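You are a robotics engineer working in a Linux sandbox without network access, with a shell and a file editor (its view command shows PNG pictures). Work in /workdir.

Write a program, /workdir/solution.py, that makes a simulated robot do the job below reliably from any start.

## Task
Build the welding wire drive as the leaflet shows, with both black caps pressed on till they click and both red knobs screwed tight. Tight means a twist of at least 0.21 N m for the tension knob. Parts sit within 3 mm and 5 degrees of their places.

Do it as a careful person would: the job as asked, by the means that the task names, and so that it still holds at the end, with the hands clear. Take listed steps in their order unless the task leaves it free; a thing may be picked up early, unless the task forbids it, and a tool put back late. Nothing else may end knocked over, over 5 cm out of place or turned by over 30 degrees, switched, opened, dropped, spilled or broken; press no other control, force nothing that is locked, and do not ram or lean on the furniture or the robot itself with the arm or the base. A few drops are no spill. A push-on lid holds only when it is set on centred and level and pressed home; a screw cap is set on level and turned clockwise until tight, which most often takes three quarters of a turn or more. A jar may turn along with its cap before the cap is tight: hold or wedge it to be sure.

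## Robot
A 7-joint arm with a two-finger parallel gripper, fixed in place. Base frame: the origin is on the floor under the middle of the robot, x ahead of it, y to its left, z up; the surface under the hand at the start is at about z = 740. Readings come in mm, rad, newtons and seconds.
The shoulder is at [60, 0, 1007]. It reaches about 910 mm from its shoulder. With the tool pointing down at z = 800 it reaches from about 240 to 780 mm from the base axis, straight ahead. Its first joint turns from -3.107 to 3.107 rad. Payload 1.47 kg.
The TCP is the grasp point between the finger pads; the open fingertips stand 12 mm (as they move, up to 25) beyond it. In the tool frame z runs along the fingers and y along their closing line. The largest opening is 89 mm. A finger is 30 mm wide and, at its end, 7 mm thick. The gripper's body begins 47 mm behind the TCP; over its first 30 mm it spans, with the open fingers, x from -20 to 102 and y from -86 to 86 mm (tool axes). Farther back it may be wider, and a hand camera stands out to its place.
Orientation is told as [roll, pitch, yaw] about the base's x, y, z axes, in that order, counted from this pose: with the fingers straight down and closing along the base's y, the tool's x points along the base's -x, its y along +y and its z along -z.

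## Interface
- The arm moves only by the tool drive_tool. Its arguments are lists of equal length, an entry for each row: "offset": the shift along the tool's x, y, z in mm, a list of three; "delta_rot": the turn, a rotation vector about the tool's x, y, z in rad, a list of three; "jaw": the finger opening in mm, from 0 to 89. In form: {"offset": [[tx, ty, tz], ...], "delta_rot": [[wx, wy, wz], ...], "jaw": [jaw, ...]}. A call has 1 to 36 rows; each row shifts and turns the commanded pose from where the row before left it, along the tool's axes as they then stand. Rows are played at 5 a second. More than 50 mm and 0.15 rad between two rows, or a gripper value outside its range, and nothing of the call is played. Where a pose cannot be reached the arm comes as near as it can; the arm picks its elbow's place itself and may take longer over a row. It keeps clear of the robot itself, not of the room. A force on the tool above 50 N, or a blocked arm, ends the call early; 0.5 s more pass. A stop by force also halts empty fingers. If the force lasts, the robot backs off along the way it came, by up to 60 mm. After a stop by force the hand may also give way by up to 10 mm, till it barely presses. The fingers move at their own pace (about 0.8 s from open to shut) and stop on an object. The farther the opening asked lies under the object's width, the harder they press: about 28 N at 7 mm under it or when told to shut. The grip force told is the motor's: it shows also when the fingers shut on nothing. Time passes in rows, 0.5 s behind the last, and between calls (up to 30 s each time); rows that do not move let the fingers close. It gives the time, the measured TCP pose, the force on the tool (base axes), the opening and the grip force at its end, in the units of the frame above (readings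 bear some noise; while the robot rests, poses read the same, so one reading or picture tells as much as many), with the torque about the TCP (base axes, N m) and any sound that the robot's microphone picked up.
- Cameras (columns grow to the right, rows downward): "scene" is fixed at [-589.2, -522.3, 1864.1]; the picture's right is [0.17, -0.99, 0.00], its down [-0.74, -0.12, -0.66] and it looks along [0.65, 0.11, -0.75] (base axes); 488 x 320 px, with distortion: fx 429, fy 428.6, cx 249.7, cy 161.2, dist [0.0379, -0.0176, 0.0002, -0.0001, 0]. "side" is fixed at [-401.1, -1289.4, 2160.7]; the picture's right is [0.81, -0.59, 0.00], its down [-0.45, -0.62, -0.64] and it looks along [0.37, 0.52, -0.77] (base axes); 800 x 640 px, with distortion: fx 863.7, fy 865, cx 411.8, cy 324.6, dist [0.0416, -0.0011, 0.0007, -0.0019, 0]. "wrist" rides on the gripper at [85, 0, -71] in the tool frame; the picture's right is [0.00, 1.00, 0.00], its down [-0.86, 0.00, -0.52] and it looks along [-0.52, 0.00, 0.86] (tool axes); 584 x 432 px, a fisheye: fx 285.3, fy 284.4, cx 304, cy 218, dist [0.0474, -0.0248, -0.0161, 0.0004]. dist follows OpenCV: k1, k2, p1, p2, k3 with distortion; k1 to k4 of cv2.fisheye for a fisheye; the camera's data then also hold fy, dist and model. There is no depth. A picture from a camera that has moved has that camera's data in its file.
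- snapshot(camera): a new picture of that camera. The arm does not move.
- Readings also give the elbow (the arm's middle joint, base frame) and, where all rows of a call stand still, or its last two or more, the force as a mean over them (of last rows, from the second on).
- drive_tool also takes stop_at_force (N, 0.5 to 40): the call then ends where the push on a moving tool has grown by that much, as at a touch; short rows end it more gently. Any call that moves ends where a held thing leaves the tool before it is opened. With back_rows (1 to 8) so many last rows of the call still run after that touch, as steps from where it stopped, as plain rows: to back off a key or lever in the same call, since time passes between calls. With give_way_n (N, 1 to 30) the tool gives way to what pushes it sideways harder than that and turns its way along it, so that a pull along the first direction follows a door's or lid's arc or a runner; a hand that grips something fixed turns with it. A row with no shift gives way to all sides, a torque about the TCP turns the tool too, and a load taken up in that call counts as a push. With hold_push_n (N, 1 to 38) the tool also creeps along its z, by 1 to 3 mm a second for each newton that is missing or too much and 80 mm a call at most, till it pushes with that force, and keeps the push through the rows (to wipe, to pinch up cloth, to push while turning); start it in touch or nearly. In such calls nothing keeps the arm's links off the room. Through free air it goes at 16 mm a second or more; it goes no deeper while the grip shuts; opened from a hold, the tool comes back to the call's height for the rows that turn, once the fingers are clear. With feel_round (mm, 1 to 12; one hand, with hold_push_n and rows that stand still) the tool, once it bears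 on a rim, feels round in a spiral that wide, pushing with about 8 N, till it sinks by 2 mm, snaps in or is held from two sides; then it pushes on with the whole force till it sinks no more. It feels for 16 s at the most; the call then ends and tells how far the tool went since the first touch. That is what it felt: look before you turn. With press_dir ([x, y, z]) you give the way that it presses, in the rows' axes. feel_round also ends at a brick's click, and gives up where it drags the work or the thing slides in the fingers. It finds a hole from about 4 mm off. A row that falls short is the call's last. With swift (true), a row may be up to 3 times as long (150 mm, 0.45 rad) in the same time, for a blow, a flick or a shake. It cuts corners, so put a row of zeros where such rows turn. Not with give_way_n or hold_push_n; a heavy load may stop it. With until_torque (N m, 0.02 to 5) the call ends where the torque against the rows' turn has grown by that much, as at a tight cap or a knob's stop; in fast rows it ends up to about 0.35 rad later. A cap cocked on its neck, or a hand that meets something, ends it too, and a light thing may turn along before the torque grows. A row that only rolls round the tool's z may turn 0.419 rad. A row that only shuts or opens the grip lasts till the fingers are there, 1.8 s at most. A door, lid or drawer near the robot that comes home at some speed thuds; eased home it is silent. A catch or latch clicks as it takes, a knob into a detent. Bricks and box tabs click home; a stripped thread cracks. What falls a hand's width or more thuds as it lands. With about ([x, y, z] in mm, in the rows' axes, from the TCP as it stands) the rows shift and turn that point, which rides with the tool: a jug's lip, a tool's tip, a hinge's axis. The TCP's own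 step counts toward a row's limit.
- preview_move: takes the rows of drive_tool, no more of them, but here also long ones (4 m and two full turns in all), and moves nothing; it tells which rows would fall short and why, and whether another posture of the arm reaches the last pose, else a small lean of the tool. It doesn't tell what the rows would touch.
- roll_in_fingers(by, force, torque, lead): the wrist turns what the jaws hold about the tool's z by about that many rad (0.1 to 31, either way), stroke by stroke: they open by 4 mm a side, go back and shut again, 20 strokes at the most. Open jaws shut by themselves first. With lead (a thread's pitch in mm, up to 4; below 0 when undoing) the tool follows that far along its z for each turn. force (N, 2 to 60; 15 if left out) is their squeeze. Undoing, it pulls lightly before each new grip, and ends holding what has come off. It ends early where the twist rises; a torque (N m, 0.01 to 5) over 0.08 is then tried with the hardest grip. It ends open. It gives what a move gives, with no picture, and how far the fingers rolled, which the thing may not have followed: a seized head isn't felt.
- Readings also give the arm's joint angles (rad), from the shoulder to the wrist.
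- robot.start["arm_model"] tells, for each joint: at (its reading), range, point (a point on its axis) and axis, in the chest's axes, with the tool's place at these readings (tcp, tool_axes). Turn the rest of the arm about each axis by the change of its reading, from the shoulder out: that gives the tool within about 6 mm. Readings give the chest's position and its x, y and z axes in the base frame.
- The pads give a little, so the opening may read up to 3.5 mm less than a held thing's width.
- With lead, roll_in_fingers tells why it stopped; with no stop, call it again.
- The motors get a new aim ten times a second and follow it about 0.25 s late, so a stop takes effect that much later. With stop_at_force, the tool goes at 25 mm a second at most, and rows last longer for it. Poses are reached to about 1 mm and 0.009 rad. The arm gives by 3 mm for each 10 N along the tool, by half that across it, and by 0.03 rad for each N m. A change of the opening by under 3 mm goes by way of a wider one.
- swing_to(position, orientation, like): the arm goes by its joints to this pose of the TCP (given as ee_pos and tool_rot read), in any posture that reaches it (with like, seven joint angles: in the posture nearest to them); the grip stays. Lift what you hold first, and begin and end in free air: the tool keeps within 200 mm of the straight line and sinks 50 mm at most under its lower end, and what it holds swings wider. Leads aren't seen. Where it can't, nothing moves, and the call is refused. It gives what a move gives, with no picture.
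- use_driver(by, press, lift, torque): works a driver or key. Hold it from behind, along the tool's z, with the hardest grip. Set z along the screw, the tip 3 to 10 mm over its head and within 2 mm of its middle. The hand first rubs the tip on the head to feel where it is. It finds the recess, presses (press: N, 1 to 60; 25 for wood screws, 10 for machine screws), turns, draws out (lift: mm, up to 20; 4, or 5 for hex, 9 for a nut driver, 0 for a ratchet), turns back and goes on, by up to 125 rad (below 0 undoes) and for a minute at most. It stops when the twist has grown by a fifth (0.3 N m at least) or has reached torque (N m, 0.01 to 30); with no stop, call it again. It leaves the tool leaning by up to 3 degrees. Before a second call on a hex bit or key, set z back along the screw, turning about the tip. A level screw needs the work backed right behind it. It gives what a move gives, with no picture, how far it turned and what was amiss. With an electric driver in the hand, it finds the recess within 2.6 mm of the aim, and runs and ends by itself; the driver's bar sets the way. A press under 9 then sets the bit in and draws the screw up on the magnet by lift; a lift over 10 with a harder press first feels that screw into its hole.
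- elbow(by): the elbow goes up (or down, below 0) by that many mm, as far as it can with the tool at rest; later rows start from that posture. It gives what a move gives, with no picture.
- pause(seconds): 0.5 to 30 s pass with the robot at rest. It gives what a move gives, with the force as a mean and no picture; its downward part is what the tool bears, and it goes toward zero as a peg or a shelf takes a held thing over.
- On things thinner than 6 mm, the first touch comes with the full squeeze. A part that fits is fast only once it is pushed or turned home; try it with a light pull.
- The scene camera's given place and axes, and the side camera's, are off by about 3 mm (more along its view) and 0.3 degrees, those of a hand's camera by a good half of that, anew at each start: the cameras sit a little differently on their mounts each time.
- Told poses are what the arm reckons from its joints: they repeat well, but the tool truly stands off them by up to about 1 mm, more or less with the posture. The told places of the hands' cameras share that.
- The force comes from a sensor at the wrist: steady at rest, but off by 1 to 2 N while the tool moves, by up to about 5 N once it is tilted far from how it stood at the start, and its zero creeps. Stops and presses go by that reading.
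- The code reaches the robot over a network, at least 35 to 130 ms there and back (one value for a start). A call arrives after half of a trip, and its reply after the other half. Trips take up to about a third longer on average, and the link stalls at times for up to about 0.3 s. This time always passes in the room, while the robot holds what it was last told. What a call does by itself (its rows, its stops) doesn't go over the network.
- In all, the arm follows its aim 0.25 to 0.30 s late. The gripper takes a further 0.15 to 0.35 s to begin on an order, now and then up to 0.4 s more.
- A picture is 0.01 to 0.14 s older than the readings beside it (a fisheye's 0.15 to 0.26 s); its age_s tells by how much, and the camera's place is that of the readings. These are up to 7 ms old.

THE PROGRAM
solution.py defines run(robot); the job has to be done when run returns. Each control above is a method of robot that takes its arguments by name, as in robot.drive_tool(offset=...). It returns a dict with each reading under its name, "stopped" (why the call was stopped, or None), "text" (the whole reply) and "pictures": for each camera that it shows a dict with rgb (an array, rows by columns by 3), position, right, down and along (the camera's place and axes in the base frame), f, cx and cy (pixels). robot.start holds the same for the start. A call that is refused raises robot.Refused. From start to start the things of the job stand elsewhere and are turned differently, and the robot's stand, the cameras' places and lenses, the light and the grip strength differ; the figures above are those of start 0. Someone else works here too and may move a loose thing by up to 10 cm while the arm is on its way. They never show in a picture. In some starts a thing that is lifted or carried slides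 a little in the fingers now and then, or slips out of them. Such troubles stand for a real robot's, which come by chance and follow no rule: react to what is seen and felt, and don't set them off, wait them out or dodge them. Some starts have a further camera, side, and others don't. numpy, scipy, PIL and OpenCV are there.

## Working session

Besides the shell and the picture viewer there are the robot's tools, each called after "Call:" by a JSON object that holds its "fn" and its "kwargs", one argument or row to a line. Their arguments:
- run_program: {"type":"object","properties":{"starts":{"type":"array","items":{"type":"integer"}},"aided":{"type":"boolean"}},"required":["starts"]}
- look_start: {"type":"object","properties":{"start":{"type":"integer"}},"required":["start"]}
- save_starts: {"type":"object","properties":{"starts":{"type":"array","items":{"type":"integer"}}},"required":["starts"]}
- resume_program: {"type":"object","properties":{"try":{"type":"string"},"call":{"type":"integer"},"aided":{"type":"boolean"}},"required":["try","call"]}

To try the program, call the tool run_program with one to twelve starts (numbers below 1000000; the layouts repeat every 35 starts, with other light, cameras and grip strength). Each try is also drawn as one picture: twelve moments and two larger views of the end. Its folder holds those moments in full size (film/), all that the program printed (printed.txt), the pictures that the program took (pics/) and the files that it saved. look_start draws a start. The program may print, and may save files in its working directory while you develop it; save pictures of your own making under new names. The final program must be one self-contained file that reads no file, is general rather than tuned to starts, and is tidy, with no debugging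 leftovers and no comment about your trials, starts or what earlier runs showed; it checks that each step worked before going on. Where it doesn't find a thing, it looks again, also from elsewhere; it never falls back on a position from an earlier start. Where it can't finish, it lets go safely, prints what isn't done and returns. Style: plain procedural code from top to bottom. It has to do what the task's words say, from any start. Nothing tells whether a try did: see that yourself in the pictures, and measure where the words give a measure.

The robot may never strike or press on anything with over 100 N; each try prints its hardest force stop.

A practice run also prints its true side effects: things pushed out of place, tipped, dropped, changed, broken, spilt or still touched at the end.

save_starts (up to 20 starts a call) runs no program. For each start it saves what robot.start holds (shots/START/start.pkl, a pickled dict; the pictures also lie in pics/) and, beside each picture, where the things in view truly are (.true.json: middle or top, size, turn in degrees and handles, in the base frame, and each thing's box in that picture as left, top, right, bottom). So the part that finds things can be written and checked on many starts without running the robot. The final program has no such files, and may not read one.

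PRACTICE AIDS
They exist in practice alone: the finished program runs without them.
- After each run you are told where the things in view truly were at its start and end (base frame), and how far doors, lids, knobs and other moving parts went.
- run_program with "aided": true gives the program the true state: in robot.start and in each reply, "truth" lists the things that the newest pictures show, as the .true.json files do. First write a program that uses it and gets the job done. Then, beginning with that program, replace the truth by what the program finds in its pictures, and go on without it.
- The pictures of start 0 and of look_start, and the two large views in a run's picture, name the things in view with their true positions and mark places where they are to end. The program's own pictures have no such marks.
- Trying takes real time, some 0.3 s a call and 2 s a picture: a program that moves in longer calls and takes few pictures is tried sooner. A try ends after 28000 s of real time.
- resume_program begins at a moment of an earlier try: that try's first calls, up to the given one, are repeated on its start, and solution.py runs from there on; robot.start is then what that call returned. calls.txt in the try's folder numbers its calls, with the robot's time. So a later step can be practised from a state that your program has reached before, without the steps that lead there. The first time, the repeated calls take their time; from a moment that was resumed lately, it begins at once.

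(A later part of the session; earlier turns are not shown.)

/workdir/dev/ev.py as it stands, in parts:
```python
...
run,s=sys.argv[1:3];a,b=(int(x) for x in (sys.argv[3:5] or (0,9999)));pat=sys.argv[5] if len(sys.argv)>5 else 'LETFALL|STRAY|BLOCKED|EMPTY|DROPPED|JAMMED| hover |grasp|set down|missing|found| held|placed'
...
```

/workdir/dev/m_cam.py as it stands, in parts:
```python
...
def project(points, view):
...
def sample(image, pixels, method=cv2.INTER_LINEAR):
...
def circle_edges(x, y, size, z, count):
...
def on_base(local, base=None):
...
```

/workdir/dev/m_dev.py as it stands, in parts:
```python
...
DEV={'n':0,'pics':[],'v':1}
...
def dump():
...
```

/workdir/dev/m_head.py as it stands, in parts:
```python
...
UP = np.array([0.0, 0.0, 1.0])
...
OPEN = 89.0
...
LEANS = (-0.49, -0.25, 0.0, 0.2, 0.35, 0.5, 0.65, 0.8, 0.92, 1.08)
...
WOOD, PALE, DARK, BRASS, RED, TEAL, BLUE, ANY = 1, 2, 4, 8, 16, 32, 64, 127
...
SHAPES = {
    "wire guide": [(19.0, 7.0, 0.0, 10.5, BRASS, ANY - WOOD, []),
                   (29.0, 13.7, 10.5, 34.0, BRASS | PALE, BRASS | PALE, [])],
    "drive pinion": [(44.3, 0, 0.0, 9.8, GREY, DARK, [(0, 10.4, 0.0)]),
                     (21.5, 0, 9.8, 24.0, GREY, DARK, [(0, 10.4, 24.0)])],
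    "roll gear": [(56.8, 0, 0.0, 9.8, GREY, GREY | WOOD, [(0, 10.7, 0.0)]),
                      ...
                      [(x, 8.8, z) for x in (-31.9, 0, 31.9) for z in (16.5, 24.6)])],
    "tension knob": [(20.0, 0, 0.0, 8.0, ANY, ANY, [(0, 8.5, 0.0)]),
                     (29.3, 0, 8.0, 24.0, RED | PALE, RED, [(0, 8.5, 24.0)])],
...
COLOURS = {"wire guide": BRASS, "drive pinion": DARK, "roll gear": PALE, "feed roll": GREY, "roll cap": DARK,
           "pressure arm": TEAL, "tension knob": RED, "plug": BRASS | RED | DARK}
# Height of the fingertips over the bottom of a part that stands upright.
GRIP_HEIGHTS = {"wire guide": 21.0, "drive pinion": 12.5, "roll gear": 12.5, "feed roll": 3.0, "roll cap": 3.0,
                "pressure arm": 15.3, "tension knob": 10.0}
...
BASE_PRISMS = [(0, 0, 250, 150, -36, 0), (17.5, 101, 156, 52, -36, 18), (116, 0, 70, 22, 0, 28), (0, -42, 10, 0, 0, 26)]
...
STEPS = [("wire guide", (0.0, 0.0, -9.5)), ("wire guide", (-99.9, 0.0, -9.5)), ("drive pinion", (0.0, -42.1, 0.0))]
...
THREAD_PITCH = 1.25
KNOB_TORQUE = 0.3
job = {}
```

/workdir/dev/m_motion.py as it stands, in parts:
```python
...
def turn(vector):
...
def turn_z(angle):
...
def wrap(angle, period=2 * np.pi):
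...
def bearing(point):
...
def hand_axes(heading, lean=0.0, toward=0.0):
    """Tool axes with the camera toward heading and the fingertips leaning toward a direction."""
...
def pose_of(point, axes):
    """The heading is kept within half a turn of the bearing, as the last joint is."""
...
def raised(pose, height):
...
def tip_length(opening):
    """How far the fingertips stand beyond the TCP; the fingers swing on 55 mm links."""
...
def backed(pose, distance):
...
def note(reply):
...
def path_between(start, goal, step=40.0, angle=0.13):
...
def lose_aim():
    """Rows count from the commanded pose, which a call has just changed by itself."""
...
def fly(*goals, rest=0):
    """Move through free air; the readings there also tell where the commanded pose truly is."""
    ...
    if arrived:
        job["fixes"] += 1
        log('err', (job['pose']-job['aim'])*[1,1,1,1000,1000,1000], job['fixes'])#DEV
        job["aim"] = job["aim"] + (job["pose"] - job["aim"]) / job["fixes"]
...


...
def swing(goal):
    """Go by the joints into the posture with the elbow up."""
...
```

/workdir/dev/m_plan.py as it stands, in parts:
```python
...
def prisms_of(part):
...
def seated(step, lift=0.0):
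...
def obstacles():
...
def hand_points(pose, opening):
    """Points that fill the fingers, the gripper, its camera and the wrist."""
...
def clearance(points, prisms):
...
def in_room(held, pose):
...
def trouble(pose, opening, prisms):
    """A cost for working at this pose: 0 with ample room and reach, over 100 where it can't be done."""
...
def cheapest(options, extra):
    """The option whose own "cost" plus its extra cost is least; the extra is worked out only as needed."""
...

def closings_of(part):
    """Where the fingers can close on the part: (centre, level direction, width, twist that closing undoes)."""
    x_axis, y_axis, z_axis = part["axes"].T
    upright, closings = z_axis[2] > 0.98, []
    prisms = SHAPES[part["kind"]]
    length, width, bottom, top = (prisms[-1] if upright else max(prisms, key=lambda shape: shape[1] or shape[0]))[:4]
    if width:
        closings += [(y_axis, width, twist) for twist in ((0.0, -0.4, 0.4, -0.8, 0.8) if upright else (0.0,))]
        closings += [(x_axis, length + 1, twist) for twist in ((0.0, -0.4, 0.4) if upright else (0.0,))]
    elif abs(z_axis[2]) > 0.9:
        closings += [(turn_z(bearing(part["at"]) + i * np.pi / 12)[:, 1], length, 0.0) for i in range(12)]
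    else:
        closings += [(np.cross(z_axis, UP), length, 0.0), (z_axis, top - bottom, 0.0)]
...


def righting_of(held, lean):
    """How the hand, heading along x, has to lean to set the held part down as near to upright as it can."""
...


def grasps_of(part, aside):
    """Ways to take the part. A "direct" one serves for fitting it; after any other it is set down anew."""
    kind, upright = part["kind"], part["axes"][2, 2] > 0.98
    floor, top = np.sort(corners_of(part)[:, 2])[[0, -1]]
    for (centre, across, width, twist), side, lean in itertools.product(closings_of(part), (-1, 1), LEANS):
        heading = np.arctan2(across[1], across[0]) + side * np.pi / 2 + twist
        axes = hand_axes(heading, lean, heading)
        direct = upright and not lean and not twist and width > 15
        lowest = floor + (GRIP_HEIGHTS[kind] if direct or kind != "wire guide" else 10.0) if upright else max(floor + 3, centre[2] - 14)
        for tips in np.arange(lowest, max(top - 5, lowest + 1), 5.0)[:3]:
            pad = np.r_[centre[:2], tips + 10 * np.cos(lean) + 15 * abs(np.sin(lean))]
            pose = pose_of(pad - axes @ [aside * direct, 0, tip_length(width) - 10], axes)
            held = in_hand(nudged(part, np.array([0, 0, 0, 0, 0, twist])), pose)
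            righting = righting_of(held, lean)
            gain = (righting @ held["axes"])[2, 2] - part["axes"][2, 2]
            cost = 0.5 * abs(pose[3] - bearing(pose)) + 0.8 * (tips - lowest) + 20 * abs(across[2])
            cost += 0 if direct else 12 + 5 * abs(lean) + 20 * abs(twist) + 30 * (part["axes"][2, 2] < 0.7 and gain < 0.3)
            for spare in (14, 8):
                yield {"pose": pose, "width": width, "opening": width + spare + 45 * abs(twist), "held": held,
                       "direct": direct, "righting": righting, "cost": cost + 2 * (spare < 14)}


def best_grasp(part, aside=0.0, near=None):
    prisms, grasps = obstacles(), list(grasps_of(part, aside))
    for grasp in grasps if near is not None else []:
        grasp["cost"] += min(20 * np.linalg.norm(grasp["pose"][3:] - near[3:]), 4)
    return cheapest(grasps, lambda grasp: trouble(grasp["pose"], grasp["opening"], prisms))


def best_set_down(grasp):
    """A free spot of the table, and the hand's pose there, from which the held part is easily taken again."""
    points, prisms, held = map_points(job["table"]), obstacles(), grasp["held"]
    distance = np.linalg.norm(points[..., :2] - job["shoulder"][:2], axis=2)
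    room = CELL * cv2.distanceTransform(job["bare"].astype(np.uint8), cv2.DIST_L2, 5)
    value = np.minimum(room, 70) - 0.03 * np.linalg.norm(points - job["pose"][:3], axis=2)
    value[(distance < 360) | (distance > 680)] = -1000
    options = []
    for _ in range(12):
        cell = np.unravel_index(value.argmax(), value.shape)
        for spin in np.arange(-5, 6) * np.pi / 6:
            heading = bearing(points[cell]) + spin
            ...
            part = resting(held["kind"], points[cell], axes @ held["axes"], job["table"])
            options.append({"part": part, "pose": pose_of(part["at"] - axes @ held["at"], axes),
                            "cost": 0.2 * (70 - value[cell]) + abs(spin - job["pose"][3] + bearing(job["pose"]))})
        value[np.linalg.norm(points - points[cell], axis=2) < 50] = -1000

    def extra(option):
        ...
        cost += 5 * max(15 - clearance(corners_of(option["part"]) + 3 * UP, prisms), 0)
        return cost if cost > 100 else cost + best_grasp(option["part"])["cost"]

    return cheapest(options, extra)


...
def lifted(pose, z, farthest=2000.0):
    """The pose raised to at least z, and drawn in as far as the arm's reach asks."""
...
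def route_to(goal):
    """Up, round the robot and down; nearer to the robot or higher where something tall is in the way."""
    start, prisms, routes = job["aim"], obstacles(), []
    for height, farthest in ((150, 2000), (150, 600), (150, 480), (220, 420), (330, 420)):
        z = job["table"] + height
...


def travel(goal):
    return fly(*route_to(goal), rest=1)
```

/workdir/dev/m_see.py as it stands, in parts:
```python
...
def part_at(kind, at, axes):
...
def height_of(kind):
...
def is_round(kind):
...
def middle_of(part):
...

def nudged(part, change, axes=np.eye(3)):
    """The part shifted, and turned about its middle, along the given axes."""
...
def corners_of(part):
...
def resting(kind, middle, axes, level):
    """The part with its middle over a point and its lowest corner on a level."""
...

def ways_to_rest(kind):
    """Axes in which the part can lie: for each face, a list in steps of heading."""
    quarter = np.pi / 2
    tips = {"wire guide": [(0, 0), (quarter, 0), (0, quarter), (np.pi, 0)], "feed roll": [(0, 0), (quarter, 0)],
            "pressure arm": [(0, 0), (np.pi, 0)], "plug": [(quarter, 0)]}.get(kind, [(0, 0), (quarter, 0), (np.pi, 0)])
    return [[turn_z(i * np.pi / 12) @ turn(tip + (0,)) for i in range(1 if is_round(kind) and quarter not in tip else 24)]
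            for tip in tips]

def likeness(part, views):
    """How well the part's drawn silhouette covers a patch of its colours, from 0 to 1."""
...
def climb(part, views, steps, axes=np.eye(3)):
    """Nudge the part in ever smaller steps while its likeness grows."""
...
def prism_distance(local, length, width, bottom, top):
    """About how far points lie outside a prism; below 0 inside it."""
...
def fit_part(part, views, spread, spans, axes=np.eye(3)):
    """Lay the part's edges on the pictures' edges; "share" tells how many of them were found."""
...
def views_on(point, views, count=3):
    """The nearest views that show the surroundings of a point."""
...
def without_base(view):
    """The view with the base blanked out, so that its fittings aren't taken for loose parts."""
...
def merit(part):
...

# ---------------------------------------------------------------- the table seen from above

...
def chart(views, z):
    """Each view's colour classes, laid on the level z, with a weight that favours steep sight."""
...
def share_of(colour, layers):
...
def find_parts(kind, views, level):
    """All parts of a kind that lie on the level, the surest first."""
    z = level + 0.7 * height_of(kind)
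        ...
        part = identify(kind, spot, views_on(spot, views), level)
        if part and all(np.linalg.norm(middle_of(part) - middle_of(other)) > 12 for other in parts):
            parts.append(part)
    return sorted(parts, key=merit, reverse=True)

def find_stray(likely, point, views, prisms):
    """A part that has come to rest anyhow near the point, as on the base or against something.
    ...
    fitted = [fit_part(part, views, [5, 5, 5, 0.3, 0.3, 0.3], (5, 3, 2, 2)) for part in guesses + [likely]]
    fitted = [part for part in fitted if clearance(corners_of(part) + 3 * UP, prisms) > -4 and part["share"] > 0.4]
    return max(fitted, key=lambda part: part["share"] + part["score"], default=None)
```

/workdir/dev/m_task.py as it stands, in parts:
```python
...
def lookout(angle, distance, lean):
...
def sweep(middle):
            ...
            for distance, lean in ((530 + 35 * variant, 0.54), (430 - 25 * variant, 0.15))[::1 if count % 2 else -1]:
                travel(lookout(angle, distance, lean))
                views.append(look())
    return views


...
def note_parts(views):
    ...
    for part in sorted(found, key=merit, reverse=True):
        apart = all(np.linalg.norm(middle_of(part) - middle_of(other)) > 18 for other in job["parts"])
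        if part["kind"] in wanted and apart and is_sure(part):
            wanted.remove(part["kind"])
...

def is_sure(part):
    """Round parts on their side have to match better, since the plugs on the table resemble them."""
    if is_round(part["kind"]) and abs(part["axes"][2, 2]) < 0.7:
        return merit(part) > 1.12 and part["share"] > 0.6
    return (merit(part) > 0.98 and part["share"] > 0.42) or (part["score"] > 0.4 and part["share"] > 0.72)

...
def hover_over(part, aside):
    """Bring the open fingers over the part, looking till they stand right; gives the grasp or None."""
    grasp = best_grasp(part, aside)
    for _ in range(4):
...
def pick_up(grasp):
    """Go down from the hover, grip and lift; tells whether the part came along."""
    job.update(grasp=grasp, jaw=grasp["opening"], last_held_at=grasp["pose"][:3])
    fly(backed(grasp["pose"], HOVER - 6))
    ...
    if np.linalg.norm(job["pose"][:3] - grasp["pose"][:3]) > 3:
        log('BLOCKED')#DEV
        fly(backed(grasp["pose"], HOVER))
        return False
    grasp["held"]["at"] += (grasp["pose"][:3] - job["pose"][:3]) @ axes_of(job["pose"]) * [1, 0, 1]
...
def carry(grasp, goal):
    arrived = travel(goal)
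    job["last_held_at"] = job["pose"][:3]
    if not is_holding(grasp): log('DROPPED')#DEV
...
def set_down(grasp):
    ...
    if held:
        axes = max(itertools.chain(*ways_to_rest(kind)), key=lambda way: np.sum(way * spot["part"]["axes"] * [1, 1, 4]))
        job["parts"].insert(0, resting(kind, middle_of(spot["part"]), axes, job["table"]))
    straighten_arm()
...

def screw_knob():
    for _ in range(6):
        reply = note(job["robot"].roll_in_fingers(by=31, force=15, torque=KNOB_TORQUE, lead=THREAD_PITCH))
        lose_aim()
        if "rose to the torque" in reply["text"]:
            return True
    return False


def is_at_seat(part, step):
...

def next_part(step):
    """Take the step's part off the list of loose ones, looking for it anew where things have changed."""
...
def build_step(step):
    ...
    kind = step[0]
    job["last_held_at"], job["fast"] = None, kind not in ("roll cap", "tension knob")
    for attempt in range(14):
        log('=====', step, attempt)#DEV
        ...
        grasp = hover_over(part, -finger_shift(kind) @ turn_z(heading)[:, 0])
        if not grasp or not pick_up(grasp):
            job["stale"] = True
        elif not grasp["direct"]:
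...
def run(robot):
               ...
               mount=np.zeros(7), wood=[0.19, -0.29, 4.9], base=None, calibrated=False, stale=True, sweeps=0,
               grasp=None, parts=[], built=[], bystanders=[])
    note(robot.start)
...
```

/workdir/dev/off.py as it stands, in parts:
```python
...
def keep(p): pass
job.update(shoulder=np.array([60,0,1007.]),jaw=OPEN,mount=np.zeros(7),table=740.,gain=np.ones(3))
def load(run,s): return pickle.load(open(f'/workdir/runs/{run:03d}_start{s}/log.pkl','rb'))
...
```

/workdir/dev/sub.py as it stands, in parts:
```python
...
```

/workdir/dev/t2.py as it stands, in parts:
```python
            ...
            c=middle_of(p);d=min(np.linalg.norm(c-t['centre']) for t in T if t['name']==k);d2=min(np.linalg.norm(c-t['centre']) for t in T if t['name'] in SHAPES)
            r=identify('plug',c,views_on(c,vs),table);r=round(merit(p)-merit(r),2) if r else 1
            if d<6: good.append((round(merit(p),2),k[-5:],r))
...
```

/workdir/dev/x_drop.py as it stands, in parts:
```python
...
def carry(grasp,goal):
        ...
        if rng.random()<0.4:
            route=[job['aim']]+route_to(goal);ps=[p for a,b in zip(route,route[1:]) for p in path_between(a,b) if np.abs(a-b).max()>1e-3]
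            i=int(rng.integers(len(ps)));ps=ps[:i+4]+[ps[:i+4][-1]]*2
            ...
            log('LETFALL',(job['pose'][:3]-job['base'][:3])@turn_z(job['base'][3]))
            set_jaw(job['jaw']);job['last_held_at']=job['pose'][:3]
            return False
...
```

View /workdir/v/a.png

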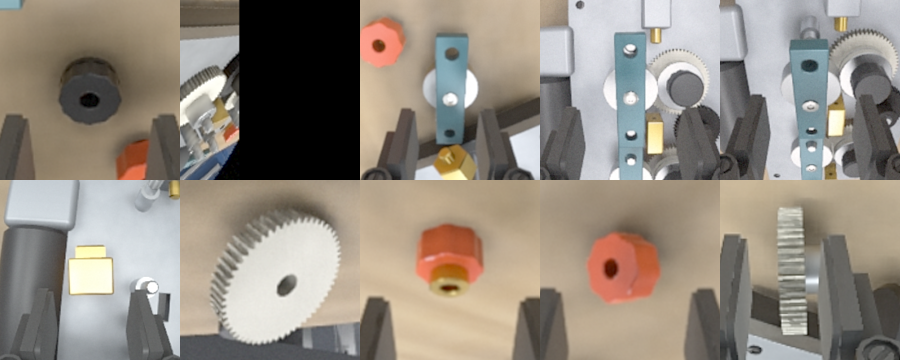

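```bash
cd /workdir
python3 - <<'E'
exec(open('dev/sub.py').read())
sub('head','[(20.0, 0, 0.0, 8.0, ANY, ANY, [(0, 8.5, 0.0)]),','[(16.2, 0, 0.0, 8.0, ANY - WOOD, ANY, [(0, 8.5, 0.0)]),')
sub('head','''# Height of the fingertips''','''# The tilts, in degrees about its own x and y, at which a part can come to rest.
RESTS = {"wire guide": [(0, 0), (90, 0), (0, 90), (180, 0)], "drive pinion": [(0, 0), (90, 0), (129, 0), (180, 0)],
         "roll gear": [(0, 0), (90, 0), (138, 0), (180, 0)], "feed roll": [(0, 0), (90, 0)],
         "roll cap": [(0, 0), (90, 0)], "pressure arm": [(0, 0), (130, 0), (180, 0), (0, 36)],
         "tension knob": [(0, 0), (51, 0), (90, 0), (180, 0)], "plug": [(90, 0)]}
# Height of the fingertips''')
redef('see','ways_to_rest','''
def ways_to_rest(kind):
    """Axes in which the part can lie: for each tilt, a list in steps of heading."""
    counts = [1 if is_round(kind) and tilt[0] % 180 == 0 else 24 for tilt in RESTS[kind]]
    return [[turn_z(i * np.pi / 12) @ turn(np.radians(tilt + (0,))) for i in range(count)]
            for tilt, count in zip(RESTS[kind], counts)]
''')
redef('see','identify','''
def bore_contrast(cap, view):
    """How squarely the view faces an end of the cap, which end that is, and how much darker its middle is."""
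    eye = (view["at"] - middle_of(cap)) @ cap["axes"]
    rings = [circle_edges(0, 0, size, height_of(cap["kind"]) * (eye[2] > 0), 16)[:, :3] for size in (2.5, 8.5)]
    middle, rim = [np.median(sample(view["rgb"], project(ring @ cap["axes"].T + cap["at"], view))) for ring in rings]
    return abs(eye[2]) / np.linalg.norm(eye), eye[2] > 0, (rim - middle) / (rim + 10.0)


def bore_down(part, views):
    """A cap's outline is the same either way up; only the dark bore tells which end is its bottom."""
    if part["kind"] != "roll cap":
        return part
    _, top_shows, contrast = max(bore_contrast(part, view) for view in views)
    flip = np.array([0, 0, 0, np.pi * (top_shows == (contrast > 0.15)), 0, 0])
    return dict(part, **nudged(part, flip, part["axes"]))


def identify(kind, point, views, level):
    """The best way in which a part of this kind can lie near the point."""
    tried = []
    for ways in ways_to_rest(kind):
        turnable = 0.2 * (len(ways) > 1)
        rough = max((resting(kind, point, axes, level) for axes in ways), key=lambda part: likeness(part, views))
        part = climb(rough, views, [4, 4, 0, 0, 0, turnable])
        if part["score"] < 0.25 and not tried:
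            return None
        rough = max((resting(kind, middle_of(part), axes, level) for axes in ways), key=lambda part: likeness(part, views))
        part = max(part, climb(rough, views, [2, 2, 0, 0, 0, turnable]), key=lambda each: each["score"])
        tried.append(fit_part(part, views, [3, 3, 0.5, 0, 0, turnable], (3, 2)))
    return bore_down(max(tried, key=merit), views)


def is_plug(part, views):
    """Whether one of the leads' plugs explains the pictures about as well as the part does."""
    plug = COLOURS[part["kind"]] in (BRASS, RED, DARK) and identify("plug", middle_of(part), views, job["table"])
    return bool(plug) and merit(plug) > merit(part) - 0.08
''')
sub('see','''        if part and all(np.linalg.norm(middle_of(part) - middle_of(other)) > 12 for other in parts):
            parts.append(part)
    return sorted(parts, key=merit, reverse=True)''','''        if part and is_sure(part) and not is_plug(part, views_on(spot, views)):
            parts.append(part)
    return parts''')
sub('see','"""All parts of a kind that lie on the level, the surest first."""','"""All parts of a kind that lie on the level."""')
redef('task','is_sure','')
sub('task',' and apart and is_sure(part):',' and apart:')
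sub('see','''# ---------------------------------------------------------------- the table seen''','''def is_sure(part):
    return (merit(part) > 0.96 and part["share"] > 0.42) or (part["score"] > 0.4 and part["share"] > 0.72)


# ---------------------------------------------------------------- the table seen''')
sub('see','''    return max(fitted, key=lambda part: part["share"] + part["score"], default=None)''','''    best = max(fitted, key=lambda part: part["share"] + part["score"], default=None)
    return None if best is None or is_plug(best, views) else bore_down(best, views)''')
E
grep -h STRAY runs/013*/log.txt | grep -v None | sed -E 's/\[[0-9]+\] STRAY [a-z]+ //; s/ +/ /g; s/up \[[^]]*\]//; s/\[ ?-?[0-9.]+ -?[0-9.]+ ([0-9]{3})[0-9. ]*\]/\1/; s/TRUE//' | tr '\n' ';'
cat > dev/t3.py <<'E'
exec(open('/workdir/dev/off.py').read())
C={0:[],90:[],180:[]};R={};seen=set()
for d in sorted(glob.glob('runs/01[23]_*'))[int(sys.argv[1])::2]:
    for l in pickle.load(open(d+'/log.pkl','rb')):
        if l['tag'] not in('look_again','pick_up'): continue
        k=l['kind'];T=[t for t in l['truth'] if t['name']==k and np.linalg.norm(t['centre']-backed(l['pose'],-60)[:3])<30 and t['centre'][2]<775]
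        if not T or not(T[0]['tilt'] or k in('roll cap','tension knob')): continue
        t=T[0];key=(d,tuple(t['centre']),round(l['pose'][3]))
        if key in seen: continue
        seen.add(key);job.update(base=l['base'],table=l['table']);v=without_base(V(l));p=identify(k,np.array(t['centre'])+[2,-2,0],[v],l['table'])
        if not p: R.setdefault((k,t['tilt']),[]).append('None');continue
        tilt=np.degrees(np.arccos(np.clip(p['axes'][2,2],-1,1)))
        R.setdefault((k,t['tilt']),[]).append(('' if is_sure(p) else '?')+('%.2f'%merit(p))+('' if abs(tilt-t['tilt'])<8 else '!%d'%tilt))
        if k=='roll cap': C.setdefault(t['tilt'],[]).append(round(float(bore_contrast(p,v)[2]),2))
for k in sorted(R): print(*k,len(R[k]),*sorted(R[k],key=lambda s:(s[0]!='?' and '!' not in s,s))[:5])
print({k:(min(c),max(c)) for k,c in C.items() if c})
E
(python3 dev/t3.py 0 > /tmp/a.txt &  python3 dev/t3.py 1 > /tmp/b.txt; wait); echo; cat /tmp/a.txt /tmp/b.txt
```

```text
gear 756  sc 0.97 sh 0.77  [ 0.5 -0.8 0.6] tilt 138;guide 792  sc 0.74 sh 0.76  [-0.2 -1.1 0.7] tilt 0;arm 815  sc 0.77 sh 0.52  [ 0.2 -0.9 0.1] tilt 12;arm 811  sc 0.77 sh 0.49  [1.7 0.5 4.6] tilt 13;arm 812  sc 0.80 sh 0.52  [ 1.2 -0. 3.8] tilt 13;arm 812  sc 0.80 sh 0.58  [ 0.8 -0.3 3.3] tilt 13;arm 814  sc 0.79 sh 0.54  [ 0.7 -0.2 1.7] tilt 13;arm 814  sc 0.79 sh 0.54  [ 0.2 -0.9 1.6] tilt 13;arm 815  sc 0.77 sh 0.58  [ 0.2 -1.1 0.2] tilt 12;arm 816  sc 0.76 sh 0.49  [ 0.6 0.1 -0. ] tilt 13;cap 814  sc 0.68 sh 0.56  [0.9 0.4 0.7] tilt 37;knob 753  sc 0.90 sh 0.51  [-0.6 -0.8 2. ] tilt 90;knob 789  sc 0.84 sh 0.60  [-0.1 -0.9 1.8] tilt 90;knob 787  sc 0.84 sh 0.51  [ 0.7 -0.6 4. ] tilt 90;knob 789  sc 0.90 sh 0.57  [ 0.1 -0.7 1.8] tilt 90;gear 760  sc 0.85 sh 0.87  [ 0.4 -0.3 0.2] tilt 21;gear 802  sc 0.46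 sh 0.53  [-0.4 1.1 0.6] tilt 99;gear 756  sc 0.99 sh 0.93  [-0.2 0.7 0.2] tilt 138;guide 783  sc 0.82 sh 0.78  [-0.8 -0.1 -0.1] tilt 90;guide 754  sc 0.67 sh 0.41  [-163.3 127.1 29.7] tilt 0;guide 754  sc 0.66 sh 0.41  [-159.9 246.3 30. ] tilt 0;guide 767  sc 0.60 sh 0.40  [-169.2 102.6 16.6] tilt 0;guide 755  sc 0.68 sh 0.42  [-232.6 72.6 28.3] tilt 0;guide 753  sc 0.68 sh 0.48  [-155.5 70.8 30.5] tilt 0;
roll cap 0 16 1.16 1.24 1.25 1.25 1.26
roll gear 90 2 1.21 1.41
roll gear 138 5 1.14 1.26 1.33 1.41 1.46
roll gear 180 1 1.34
tension knob 0 16 ?1.12 1.23 1.24 1.24 1.26
tension knob 51 2 1.19 1.21
tension knob 90 5 1.19 1.21 1.29 1.36 1.39
tension knob 180 2 ?1.14 1.14
wire guide 90 1 1.17
{0: (-0.03, 0.05)}
feed roll 180 1 1.46!0
roll cap 0 15 1.16 1.22 1.23 1.23 1.25
roll cap 180 12 1.14 1.22 1.23 1.23 1.24
roll gear 21 1 ?1.06!0
roll gear 90 1 1.37
roll gear 180 1 1.37
tension knob 0 12 ?1.20 1.23 1.24 1.27 1.27
wire guide 90 18 1.00!0 1.01!0 1.07!0 1.07!0 1.08!0
{0: (-0.04, 0.09), 180: (0.64, 0.71)}
```

```bash
cd /workdir && python3 - <<'E'
exec(open('dev/sub.py').read())
sub('see','contrast > 0.15','contrast > 0.25')
redef('see','is_sure','''
def is_sure(part):
    """Colour says little about a gear, since much else is pale: it has to show its edges too."""
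    if part["kind"] == "roll gear" and part["share"] < 0.42:
        return False
    return merit(part) > 0.96 or (part["score"] > 0.4 and part["share"] > 0.72)
''')
E
cat > dev/t4.py <<'E'
exec(open('/workdir/dev/off.py').read())
ims=[]
for l in load(13,10):
    if l['tag']!='look_again': continue
    k=l['kind'];T=[t for t in l['truth'] if t['name']==k and t['tilt']]
    if not T: continue
    job.update(base=l['base'],table=l['table']);v=without_base(V(l));p=identify(k,np.array(T[0]['centre'])+[2,-2,0],[v],l['table'])
    if p['axes'][2,2]>.9 and len(ims)<6: ims+=[overlay(v,p,70,150),crop(v,middle_of(p),70,150,PAL[v['colours']])];print(l['n'],T[0]['centre'])
sheet(ims,6)
E
python3 dev/t4.py; grep -h " hover roll gear" runs/01[123]*/log.txt | sed 's/.* sh //; s/ TRUE.*//' | sort | head -5 | tr '\n' ' '
```

```text
104 [651.0, 82.0, 747.0]
106 [651.0, 82.0, 747.0]
135 [649.0, 83.0, 755.0]
0.59 0.61 0.62 0.63 0.64 
```

View /workdir/v/a.png

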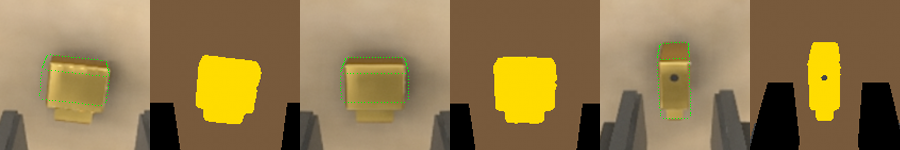

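```bash
cd /workdir && python3 - <<'E'
exec(open('dev/sub.py').read())
redef('see','identify','''
def identify(kind, point, views, level):
    """The best way in which a part of this kind can lie near the point."""
    tried = []
    for ways in ways_to_rest(kind):
        turnable = 0.2 * (len(ways) > 1)
        guesses = [resting(kind, point, axes, level) for axes in ways]
        scores = np.array([likeness(guess, views) for guess in guesses])
        peaks = [i for i in np.argsort(-scores) if scores[i] >= max(scores[i - 1], scores[(i + 1) % len(ways)])]
        parts = [climb(guesses[i], views, [4, 4, 0, 0, 0, turnable]) for i in peaks[:4]]
        best = max(part["score"] for part in parts + tried)
        if best < 0.25:
            return None
        tried += [fit_part(part, views, [3, 3, 0.5, 0, 0, turnable], (3, 2)) for part in parts
                  if part["score"] > best - 0.15]
    return bore_down(max(tried, key=merit), views)
''')
sub('see','part["share"] > 0.4]','part["share"] > 0.43]')
redef('plan','closings_of','''
def closings_of(part):
    """Where the fingers can close on the part: (which prism, its centre, the direction, the width)."""
    x_axis, y_axis, z_axis = part["axes"].T
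    level = np.cross(z_axis, UP) if abs(z_axis[2]) < 0.999 else turn_z(bearing(part["at"]))[:, 1]
    for index, (length, width, bottom, top, *_) in enumerate(SHAPES[part["kind"]]):
        ways = [(y_axis, width), (x_axis, length + 1)] if width else [
            (turn(z_axis * i * np.pi / 12) @ level / np.linalg.norm(level), length) for i in range(12)]
        for across, size in ways + [(z_axis, top - bottom)]:
            yield index, part["at"] + z_axis * (bottom + top) / 2, across, size
    yield -1, middle_of(part), z_axis, height_of(part["kind"])
''')
redef('plan','righting_of','''
def righting_of(held):
    """The hand's axes, heading along x, in which the held part is best set down, and a cost for that way.

    A part that is let go nearly upright falls flat by itself; one that can't be turned so far in one go
    is set on its side first.
    """
    kind, (x, y, z) = held["kind"], held["axes"][:, 2]
    length, width = SHAPES[kind][0][:2]
    leeway = 0.72 * np.arctan2(width or length, height_of(kind))
    needed = wrap(np.arctan2(x, -z) - 0.3, np.pi if kind == "feed roll" else 2 * np.pi) + 0.3
    leans = needed + np.array([0, 1, -1, 2, -2]) * np.pi / 2
    short = np.abs(leans - np.clip(leans, LEANS[0], LEANS[-1]))
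    costs = np.array([0, 18, 18, 50, 50]) + 12 * short + 100 * (short > [leeway, 0.15, 0.15, 0.8, 0.8])
    if abs(y) > 0.7:
        axes = hand_axes(0.0)
        return turn([0.55 * np.sign((axes @ held["axes"])[1, 2]), 0.0, 0.0]) @ axes, 30.0
    return hand_axes(0.0, np.clip(leans[costs.argmin()], LEANS[0], LEANS[-1])), min(costs.min(), 60.0)
''')
redef('plan','grasps_of','''
def grasps_of(part, aside):
    """Ways to take the part. A "direct" one serves for fitting it; after any other it is set down anew.

    The fingers may come at the part twisted or rolled, since closing draws it into line with them.
    """
    kind, upright = part["kind"], part["axes"][2, 2] > 0.99
    floor, top = np.sort(corners_of(part)[:, 2])[[0, -1]]
    for (index, centre, across, width), side, lean in itertools.product(closings_of(part), (-1, 1), LEANS):
        if abs(across[2]) > 0.72 or width > 70:
            continue
        usual = upright and index == len(SHAPES[kind]) - 1
        heading, roll = np.arctan2(across[1], across[0]) + side * np.pi / 2, np.arcsin(across[2])
        aligned = turn(-side * roll * turn_z(heading)[:, 0]) @ hand_axes(heading, lean, heading)
        righting, extra = righting_of(part_at(kind, centre, aligned.T @ part["axes"]))
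        twists = (0.0, -0.4, 0.4, -0.8, 0.8)[:5 if width < 25 else 3] if usual and not is_round(kind) else (0.0,)
        hands = [(hand_axes(heading + twist, lean, heading + twist), abs(twist) + abs(roll)) for twist in twists]
        for axes, askew in hands + [(aligned, 0.0)] * int(abs(roll) > 0.1):
            direct = usual and not lean and askew < 0.15 and axes is not aligned and width > 15
            lowest = max(floor + 3, centre[2] - 14)
            if usual and (direct or kind != "wire guide"):
                lowest = part["at"][2] + GRIP_HEIGHTS[kind]
            shifts = (aside,) if direct else (0.0, -10.0, 10.0) if "stray" in part or not upright else (0.0,)
            for tips, shift in itertools.product(np.arange(lowest, max(top - 5, lowest + 1), 5.0)[:4], shifts):
                pad = np.r_[centre[:2], tips + 10 * np.cos(lean) + 15 * abs(np.sin(lean))]
                grip = np.array([shift, 0.0, tip_length(width) - 10])
                pose = pose_of(pad - axes @ grip, axes)
                held = part_at(kind, (part["at"] - pad) @ aligned + grip, aligned.T @ part["axes"])
                cost = 0.5 * abs(pose[3] - bearing(pose)) + 0.8 * (tips - lowest) + 10 * abs(roll) + 20 * askew
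                cost += 0 if direct else 12 + extra + 5 * abs(lean) + 0.4 * abs(shift) + 6 * (upright and not usual)
                for spare in (14, 8):
                    yield {"pose": pose, "width": width, "opening": min(width + spare + 45 * askew, OPEN), "held": held,
                           "direct": direct, "righting": righting, "cost": cost + 2 * (spare < 14)}
''')
redef('plan','best_grasp','''
def best_grasp(part, aside=0.0, near=None):
    """The easiest grasp; one like the grasp "near" is preferred, and those that have failed are avoided."""
    prisms, grasps = obstacles(), list(grasps_of(part, aside))
    for grasp in grasps:
        grasp["cost"] += 0 if near is None else min(20 * np.linalg.norm(grasp["pose"][3:] - near[3:]), 4)
        grasp["cost"] += 25 * sum(np.linalg.norm((grasp["pose"] - pose) * [1, 1, 1, 40, 40, 40]) < 9 for pose in job["failed"])

    def extra(grasp):
        down = pose_of(grasp["pose"][:3], grasp["righting"])
        hand, held = hand_points(down, grasp["width"] + 3), in_room(grasp["held"], down)
        if min(prism_distance((hand - at) @ axes, *shape).min() for at, axes, shape in prisms_of(held)) < 0:
            return 1000.0
        fall = max(corners_of(held)[:, 2].min() + 1.5 - hand[:, 2].min(), 0) * (not grasp["direct"])
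        return 3 * fall + trouble(grasp["pose"], grasp["opening"], prisms)

    return cheapest(grasps, extra)
''')
sub('plan','''            options.append({"part": part, "pose": pose_of(part["at"] - axes @ held["at"], axes),
''','''            pose = pose_of(part["at"] - axes @ held["at"], axes)
            fall = max(job["table"] + 1.5 - hand_points(pose, grasp["width"])[:, 2].min(), 0)
            options.append({"part": part, "pose": raised(pose, fall),
''')
sub('plan','''        return cost if cost > 100 else cost + best_grasp(option["part"])["cost"]

    return cheapest(options, extra)''','''        return cost if cost > 100 else cost + best_grasp(settled(option["part"]))["cost"]

    return cheapest(options, extra)''')
sub('plan','''def best_set_down(grasp):''','''def settled(part):
    """The part as it is likely to lie on the table once it is let go."""
    ways = [axes for ways in ways_to_rest(part["kind"]) for axes in ways if axes[2, 2] > 0.99 or part["axes"][2, 2] < 0.6]
    axes = max(ways, key=lambda way: np.sum(way * part["axes"] * [0.3, 0.3, 1 + 30 * is_round(part["kind"])]))
    return resting(part["kind"], middle_of(part), axes, job["table"])


def best_set_down(grasp):''')
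sub('task','''        axes = max(itertools.chain(*ways_to_rest(kind)), key=lambda way: np.sum(way * spot["part"]["axes"] * [1, 1, 4]))
        job["parts"].insert(0, resting(kind, middle_of(spot["part"]), axes, job["table"]))''','''        job["parts"].insert(0, settled(spot["part"]))''')
sub('task','''        log('BLOCKED')#DEV
''','''        log('BLOCKED')#DEV
        job["failed"].append(grasp["pose"])
''')
sub('task','grasp=None, parts=[],','grasp=None, failed=[], parts=[],')
E
sed -i 's/job.update(shoulder=np.array/job.update(failed=[],grasp=None,shoulder=np.array/' dev/off.py
cat > dev/t5.py <<'E'
exec(open('/workdir/dev/off.py').read());exec(open('/workdir/dev/m_task.py').read())
def show(p): return ''
if not os.path.exists('/tmp/env.pkl'):
    name,S,mount,base,table,T=[d for d in pickle.load(open('/tmp/surveys.pkl','rb')) if d[0]=='013_start10'][0]
    job.update(base=base,built=[],table=table);vs=[V(l,mount) for l in S];note_bystanders(vs);vs=[without_base(v) for v in vs];note_parts(vs);job["bare"] = share_of(WOOD, chart(vs, job["table"])) > 0.5
    pickle.dump(job,open('/tmp/env.pkl','wb'));sys.exit()
job.update(pickle.load(open('/tmp/env.pkl','rb')));rng=np.random.default_rng(1)
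for k in list(GRIP_HEIGHTS)[int(sys.argv[1])::2]:
    for tilt in RESTS[k][1:]+[(180,0)]*(k=='roll cap'):
        o=[]
        for rep in range(2):
            p=resting(k,np.array([640,130.,0]),turn_z(rng.uniform(0,6.28))@turn(np.radians(tilt+(0,))),job['table']);t0=time.time()
            for i in range(4):
                g=best_grasp(p)
                if g['cost']>200 or g['direct']: break
                job['pose']=g['pose'];d=best_set_down(g);p=settled(d['part']);o.append('c%.0f w%.0f d%.0f t%.0f'%(g['cost'],g['width'],d['cost'],np.degrees(np.arccos(np.clip(d['part']['axes'][2,2],-1,1)))))
            o.append('%s %.0fs |'%('ok' if g['direct'] else 'BAD',time.time()-t0))
        print(k,tilt,*o,flush=True)
E
python3 dev/t4.py 2>&1 | tail -3; rm -f /tmp/env.pkl; python3 dev/t5.py; (timeout 500 python3 dev/t5.py 0 > /tmp/a.txt 2>&1 &  timeout 500 python3 dev/t5.py 1 > /tmp/b.txt 2>&1; wait); cat /tmp/a.txt /tmp/b.txt
```

```text
    return _nx.concatenate(arrs, 0, dtype=dtype, casting=casting)
           ~~~~~~~~~~~~~~~^^^^^^^^^^^^^^^^^^^^^^^^^^^^^^^^^^^^^^^
ValueError: need at least one array to concatenate
wire guide (90, 0) c15 w30 d2 t0 ok 1s | c23 w30 d2 t0 ok 1s |
wire guide (0, 90) c30 w14 d16 t90 c16 w14 d2 t0 ok 13s | c31 w14 d16 t90 c15 w14 d1 t0 ok 12s |
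wire guide (180, 0) c41 w14 d17 t90 c16 w14 d2 t0 ok 8s | c42 w14 d18 t90 c15 w30 d1 t0 ok 5s |
roll gear (90, 0) c21 w57 d2 t25 ok 1s | c21 w21 d1 t14 ok 1s |
roll gear (138, 0) c31 w57 d22 t90 c21 w21 d1 t14 ok 39s | c31 w57 d21 t90 c21 w21 d1 t14 ok 40s |
roll gear (180, 0) c33 w57 d22 t90 c21 w21 d0 t14 ok 31s | c33 w57 d22 t90 c21 w21 d0 t14 ok 30s |
roll cap (90, 0) c23 w26 d1 t28 ok 1s | c22 w26 d2 t33 ok 1s |
roll cap (180, 0) c41 w26 d22 t90 c21 w26 d1 t14 ok 19s | c41 w26 d22 t90 c21 w26 d1 t14 ok 20s |
tension knob (51, 0) c16 w29 d1 t3 ok 1s | c16 w29 d1 t3 ok 2s |
tension knob (90, 0) c31 w29 d21 t90 c19 w29 d1 t9 ok 64s | c31 w29 d21 t90 c19 w29 d1 t9 ok 66s |
tension knob (180, 0) c41 w29 d22 t90 c21 w29 d1 t14 ok 38s | c41 w29 d22 t90 c21 w29 d1 t14 ok 38s |
drive pinion (90, 0) c22 w44 d1 t33 ok 2s | c22 w44 d1 t33 ok 2s |
drive pinion (129, 0) c30 w44 d23 t90 c22 w22 d0 t28 ok 47s | c28 w44 d1 t39 ok 1s |
drive pinion (180, 0) c33 w44 d23 t90 c22 w44 d1 t14 ok 34s | c33 w44 d23 t90 c22 w44 d1 t14 ok 34s |
feed roll (90, 0) c22 w40 d2 t33 ok 1s | c21 w40 d2 t14 ok 1s |
pressure arm (130, 0) c31 w40 d2 t40 ok 1s | c32 w40 d1 t40 ok 1s |
pressure arm (180, 0) c33 w40 d19 t90 c19 w20 d1 t0 ok 60s | c34 w40 d32 t90 c30 w40 d1 t40 ok 33s |
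pressure arm (0, 36) c19 w20 d1 t0 ok 2s | c19 w20 d1 t0 ok 2s |
```

```bash
cd /workdir && python3 - <<'E'
exec(open('dev/sub.py').read())
redef('plan','cheapest','''
def cheapest(options, extra, enough=1000):
    """The option whose own "cost" plus its extra cost is least; the extra is worked out only as needed."""
    best = {"cost": np.inf, "pose": job["pose"]}
    for count, option in enumerate(sorted(options, key=lambda each: each["cost"])):
        if option["cost"] >= best["cost"] - 0.05 or (count > enough and best["cost"] < 45):
            break
        best = min(best, dict(option, cost=option["cost"] + extra(option)), key=lambda each: each["cost"])
    return best
''')
sub('plan','''best_grasp(settled(option["part"]))["cost"]

    return cheapest(options, extra)''','''best_grasp(settled(option["part"]))["cost"]

    return cheapest(options, extra, 22)''')
redef('plan','obstacles','''
def obstacles(loose=True):
    if job["base"] is None:
        return []
    prisms = [(on_base([x, y, 0]), turn_z(job["base"][3]), shape) for x, y, *shape in BASE_PRISMS]
    for part in job["parts"] * loose + [seated(step) for step in job["built"]]:
        prisms += prisms_of(part)
    return prisms + job["bystanders"]
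''')
sub('plan','((150, 2000), (150, 600), (150, 480), (220, 420), (330, 420))','[(150, far) for far in (2000, 680, 620, 560, 480)] + [(220, 420), (330, 420)]')
sub('plan','''def travel(goal):''','''def hugging(route, held):
    """The route kept just over the loose parts and over the base, so that a part that slips doesn't fall far."""
    prisms, poses = obstacles(loose=False), []
    for pose in [pose for a, b in zip(route[:1] + route, route[:-1]) for pose in path_between(a, b, 30)]:
        points = np.vstack([hand_points(pose, job["jaw"] + 12), corners_of(in_room(held, pose))])
        height = points[:, 2].min() - job["table"]
        free = clearance(points + (42 - height) * UP, prisms) > 24
        poses.append(lifted(raised(pose, 42 - height if free else max(104 - height, 0)), job["table"]))
    return poses + route[-1:]


def travel(goal):''')
sub('task','''    arrived = travel(goal)
    job["last''','''    arrived = fly(*hugging(route_to(goal), grasp["held"]), rest=1)
    job["last''')
redef('task','screw_knob','''
def screw_knob():
    for _ in range(5):
        reply = note(job["robot"].roll_in_fingers(by=31, force=15, torque=KNOB_TORQUE, lead=THREAD_PITCH))
        lose_aim()
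        if "rose to the torque" in reply["text"] or "on nothing" in reply["text"]:
            break
    return "rose to the torque" in reply["text"]
''')
redef('task','next_part','''
def look_closely(step, point):
    point = np.r_[point[:2], job["base"][2] + 15 * (job["sweeps"] % 3)]
    stray = find_stray(seated(step), point, look_around(point), obstacles())
    log('STRAY', stray and show(stray))#DEV
    return stray and dict(stray, stray=True)


def next_part(step):
    """Take the step's part off the list of loose ones, looking for it anew where things have changed."""
    kind = step[0]
    wanted = sum(other[0] == kind and other not in job["built"] for other in STEPS)
    for _ in range(4):
        if job["stale"] or not any(part["kind"] == kind for part in job["parts"]):
            job["stale"] = not survey()
        if job["stale"]:
            continue
        places = [i for i, part in enumerate(job["parts"]) if part["kind"] == kind]
        part = None
        if len(places) < wanted and job["last_held_at"] is not None:
            part = look_closely(step, job["last_held_at"])
        if places and not part:
            part = found = job["parts"].pop(places[0])
            if any(np.linalg.norm(middle_of(found) - place) < 10 for place in job["doubted"]):
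                part = look_closely(step, middle_of(found))
            if not part:
                job["look_alikes"].append(found)
                job["stale"] = True
        if part:
            return part
    return None
''')
sub('task','> 18 for other in job["parts"])','> 18 for other in job["parts"] + job["look_alikes"])')
sub('task','''    job["last_held_at"], job["fast"] = None, kind not in ("roll cap", "tension knob")
''','''    job.update(fast=kind not in ("roll cap", "tension knob"), failed=[], doubted=[], look_alikes=[])
''')
sub('task','grasp=None, failed=[], parts=[],','grasp=None, last_held_at=None, parts=[],')
sub('task','''        if not grasp or not pick_up(grasp):
            job["stale"] = True''','''        if not grasp:
            job.update(stale=True, doubted=job["doubted"] + [middle_of(part)])
        elif not pick_up(grasp):
            job["stale"] = True''')
E
grep -E "^   \. (29[4-9]|30[0-9]|310|35[0-3]) " runs/013_start7/log.txt | sed -E 's/F \[.*q \[/q [/; s/fly<travel<//' | cut -c1-120 | tail -9
```

```text
   . 303 580.2 sweep [423.2, 181.5, 1046.1] q [0.1, -0.4, 0.3, 2.2, 0.1, 1.1, -0.1]
   . 304 581.3 sweep [423.6, 181.7, 1046.2] q [0.1, -0.4, 0.3, 2.2, 0.1, 1.1, -0.1]
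   . 306 583.5 sweep [309.6, 322.2, 1046.0] q [0.4, -0.4, 0.5, 2.2, 0.2, 1.2, -0.2]
   . 307 584.5 sweep [309.8, 321.9, 1046.0] q [0.4, -0.4, 0.5, 2.2, 0.2, 1.2, -0.2]
   . 309 586.3 sweep [408.5, 447.7, 1047.0] q [0.3, -0.1, 0.6, 2.1, 0.1, 0.6, -0.1]
   . 310 587.3 sweep [408.3, 447.5, 1046.9] q [0.3, -0.1, 0.6, 2.1, 0.1, 0.6, -0.1]
   . 350 658.6 sweep [200.4, -350.4, 1043.7] q [-0.8, -0.5, -0.3, 2.3, -0.2, 1.2, 0.2]
   . 352 660.9 sweep [281.0, -554.8, 1043.2] q [-0.7, 0.0, -0.5, 2.0, 0.0, 0.6, -0.0]
   . 353 661.9 sweep [281.2, -554.8, 1043.4] q [-0.7, 0.0, -0.5, 2.0, 0.0, 0.6, -0.0]
```

```bash
cd /workdir && python3 - <<'E'
exec(open('dev/sub.py').read())
sub('motion','''        job["fixes"] += 1
''','''        astray = np.linalg.norm(job["pose"][:3] - job["aim"][:3]) > 2
        job["fixes"] = min(job["fixes"] + 1, 2 if astray else 60)
''')
sub('task','''                travel(lookout(angle, distance, lean))
''','''                travel(lookout(angle, distance, lean))
                if not views:
                    swing(lookout(angle, distance, lean))
''')
sub('task','''    for _ in range(4):
        if job["stale"] or not any''','''    for attempt in range(4):
        if job["stale"] or not any''')
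sub('task','''        if len(places) < wanted and job["last_held_at"] is not None:
            part = look_closely(step, job["last_held_at"])''','''        if len(places) < wanted and (kind in job["lost_at"] or not places):
            points = [job["lost_at"].get(kind, job["base"]), on_base([-80, 20, 0]), on_base([90, 20, 0])]
            part = look_closely(step, points[attempt % 3])''')
sub('task','grasp=None, last_held_at=None, parts=[],','grasp=None, lost_at={}, parts=[],')
sub('task','''job.update(grasp=grasp, jaw=grasp["opening"], last_held_at=grasp["pose"][:3])''','''job.update(grasp=grasp, jaw=grasp["opening"], held_at=grasp["pose"][:3])''')
sub('task','job["last_held_at"] = job["pose"][:3]','job["held_at"] = job["pose"][:3]')
sub('task','''        elif not pick_up(grasp):
            job["stale"] = True
        elif not grasp["direct"]:
            job["stale"] = not set_down(grasp)
        elif fit_on(step, grasp, heading):
            return True
        else:
            job["stale"] = True
''','''        elif not pick_up(grasp) or not (fit_on(step, grasp, heading) if grasp["direct"] else set_down(grasp)):
            job["stale"], job["lost_at"][kind] = True, job["held_at"]
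        elif grasp["direct"]:
            return True
''')
E
sed -i "s/job\['last_held_at'\]/job['held_at']/; s/route=\[job\['aim'\]\]+route_to(goal)/route=[job['aim']]+hugging(route_to(goal),grasp['held'])/" dev/x_drop.py
cat > dev/t4.py <<'E'
exec(open('/workdir/dev/off.py').read());exec(open('/workdir/dev/m_task.py').read())
job.update(parts=[],bystanders=[])
for s,a,b,nb,ks in [(5,22,31,0,'wire guide,drive pinion,roll gear'),(1,15,35,0,'wire guide,roll gear'),(8,147,156,1,'wire guide'),(8,410,420,1,'wire guide'),(5,338,347,8,'tension knob,pressure arm,feed roll'),(2,298,307,10,'roll cap,tension knob'),(10,15,35,0,'wire guide,drive pinion'),(8,59,68,0,'wire guide')][int(sys.argv[1])::2]:
    L=load(13,s);h=[l for l in L if l['tag']=='look_again' and l['n']>=min(b,400)][0];vs=[V(l,h['mount']) for l in L if a<=l['n']<=b and l['tag']=='look_around'];job.update(base=h['base'],table=h['table'],built=STEPS[:nb])
    pt=np.mean([v['at']+v['axes'][:,2]*(v['at'][2]-775)/-v['axes'][2,2] for v in vs],0)
    for k in ks.split(','):
        t0=time.time();p=find_stray(seated([st for st in STEPS if st[0]==k][-1]),pt,vs,obstacles())
        print(s,len(vs),k,p and (((middle_of(p)-job['base'][:3])@turn_z(job['base'][3])).round(),'%.2f %.2f'%(p['score'],p['share'])),round(time.time()-t0),flush=True)
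E
(python3 dev/t4.py 0 > /tmp/a.txt 2>&1 &  python3 dev/t4.py 1 > /tmp/b.txt 2>&1; wait); cat /tmp/a.txt /tmp/b.txt
```

```text
5 4 wire guide None 7
5 4 drive pinion None 4
5 4 roll gear None 4
8 4 wire guide None 9
5 4 tension knob None 3
5 4 pressure arm None 1
5 4 feed roll (array([ 45., -21.,  16.]), '0.27 0.71') 2
10 4 wire guide (array([ 100., -110.,  -20.]), '0.92 0.76') 6
10 4 drive pinion None 2
1 4 wire guide None 7
1 4 roll gear (array([  38., -129.,  -25.]), '0.86 0.69') 5
8 4 wire guide None 7
2 4 roll cap (array([ 45., -20.,  32.]), '0.63 0.69') 5
2 4 tension knob None 2
8 4 wire guide (array([23., 55.,  8.]), '0.87 0.78') 8
```

```bash
cd /workdir && python3 - <<'E'
exec(open('dev/sub.py').read())
sub('see','''    best = max(fitted,''','''    known = [other for other in job["parts"] + [seated(step) for step in job["built"]] if other["kind"] == kind]
    fitted = [part for part in fitted if is_apart(part, known)]
    best = max(fitted,''')
sub('see','''def nudged(''','''def is_apart(part, others):
    return all(np.linalg.norm(middle_of(part) - middle_of(other)) > 16 for other in others)


def nudged(''')
sub('task','''        apart = all(np.linalg.norm(middle_of(part) - middle_of(other)) > 18 for other in job["parts"] + job["look_alikes"])
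        if part["kind"] in wanted and apart:''','''        if part["kind"] in wanted and is_apart(part, job["parts"] + job["look_alikes"]):''')
sub('task','''if any(np.linalg.norm(middle_of(found) - place) < 10 for place in job["doubted"]):''','''if not is_apart(found, job["doubted"]):''')
sub('task','job["doubted"] + [middle_of(part)]','job["doubted"] + [part]')
E
(python3 dev/plan35.py 12:3 12:13 11:33 12:29 > /tmp/a.txt 2>&1 &  python3 dev/plan35.py 11:24 11:11 11:16 12:26 > /tmp/b.txt 2>&1; wait); cat /tmp/a.txt /tmp/b.txt | tail -12
```

```text
Traceback (most recent call last):
  File "/workdir/dev/plan35.py", line 5, in <module>
    note_bystanders(vs);vs=[without_base(v) for v in vs];note_parts(vs);job["bare"] = share_of(WOOD, chart(vs, job["table"])) > 0.5
                                                         ~~~~~~~~~~^^^^
  File "<string>", line 85, in note_parts
KeyError: 'look_alikes'
Traceback (most recent call last):
  File "/workdir/dev/plan35.py", line 5, in <module>
    note_bystanders(vs);vs=[without_base(v) for v in vs];note_parts(vs);job["bare"] = share_of(WOOD, chart(vs, job["table"])) > 0.5
                                                         ~~~~~~~~~~^^^^
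  File "<string>", line 85, in note_parts
KeyError: 'look_alikes'
```

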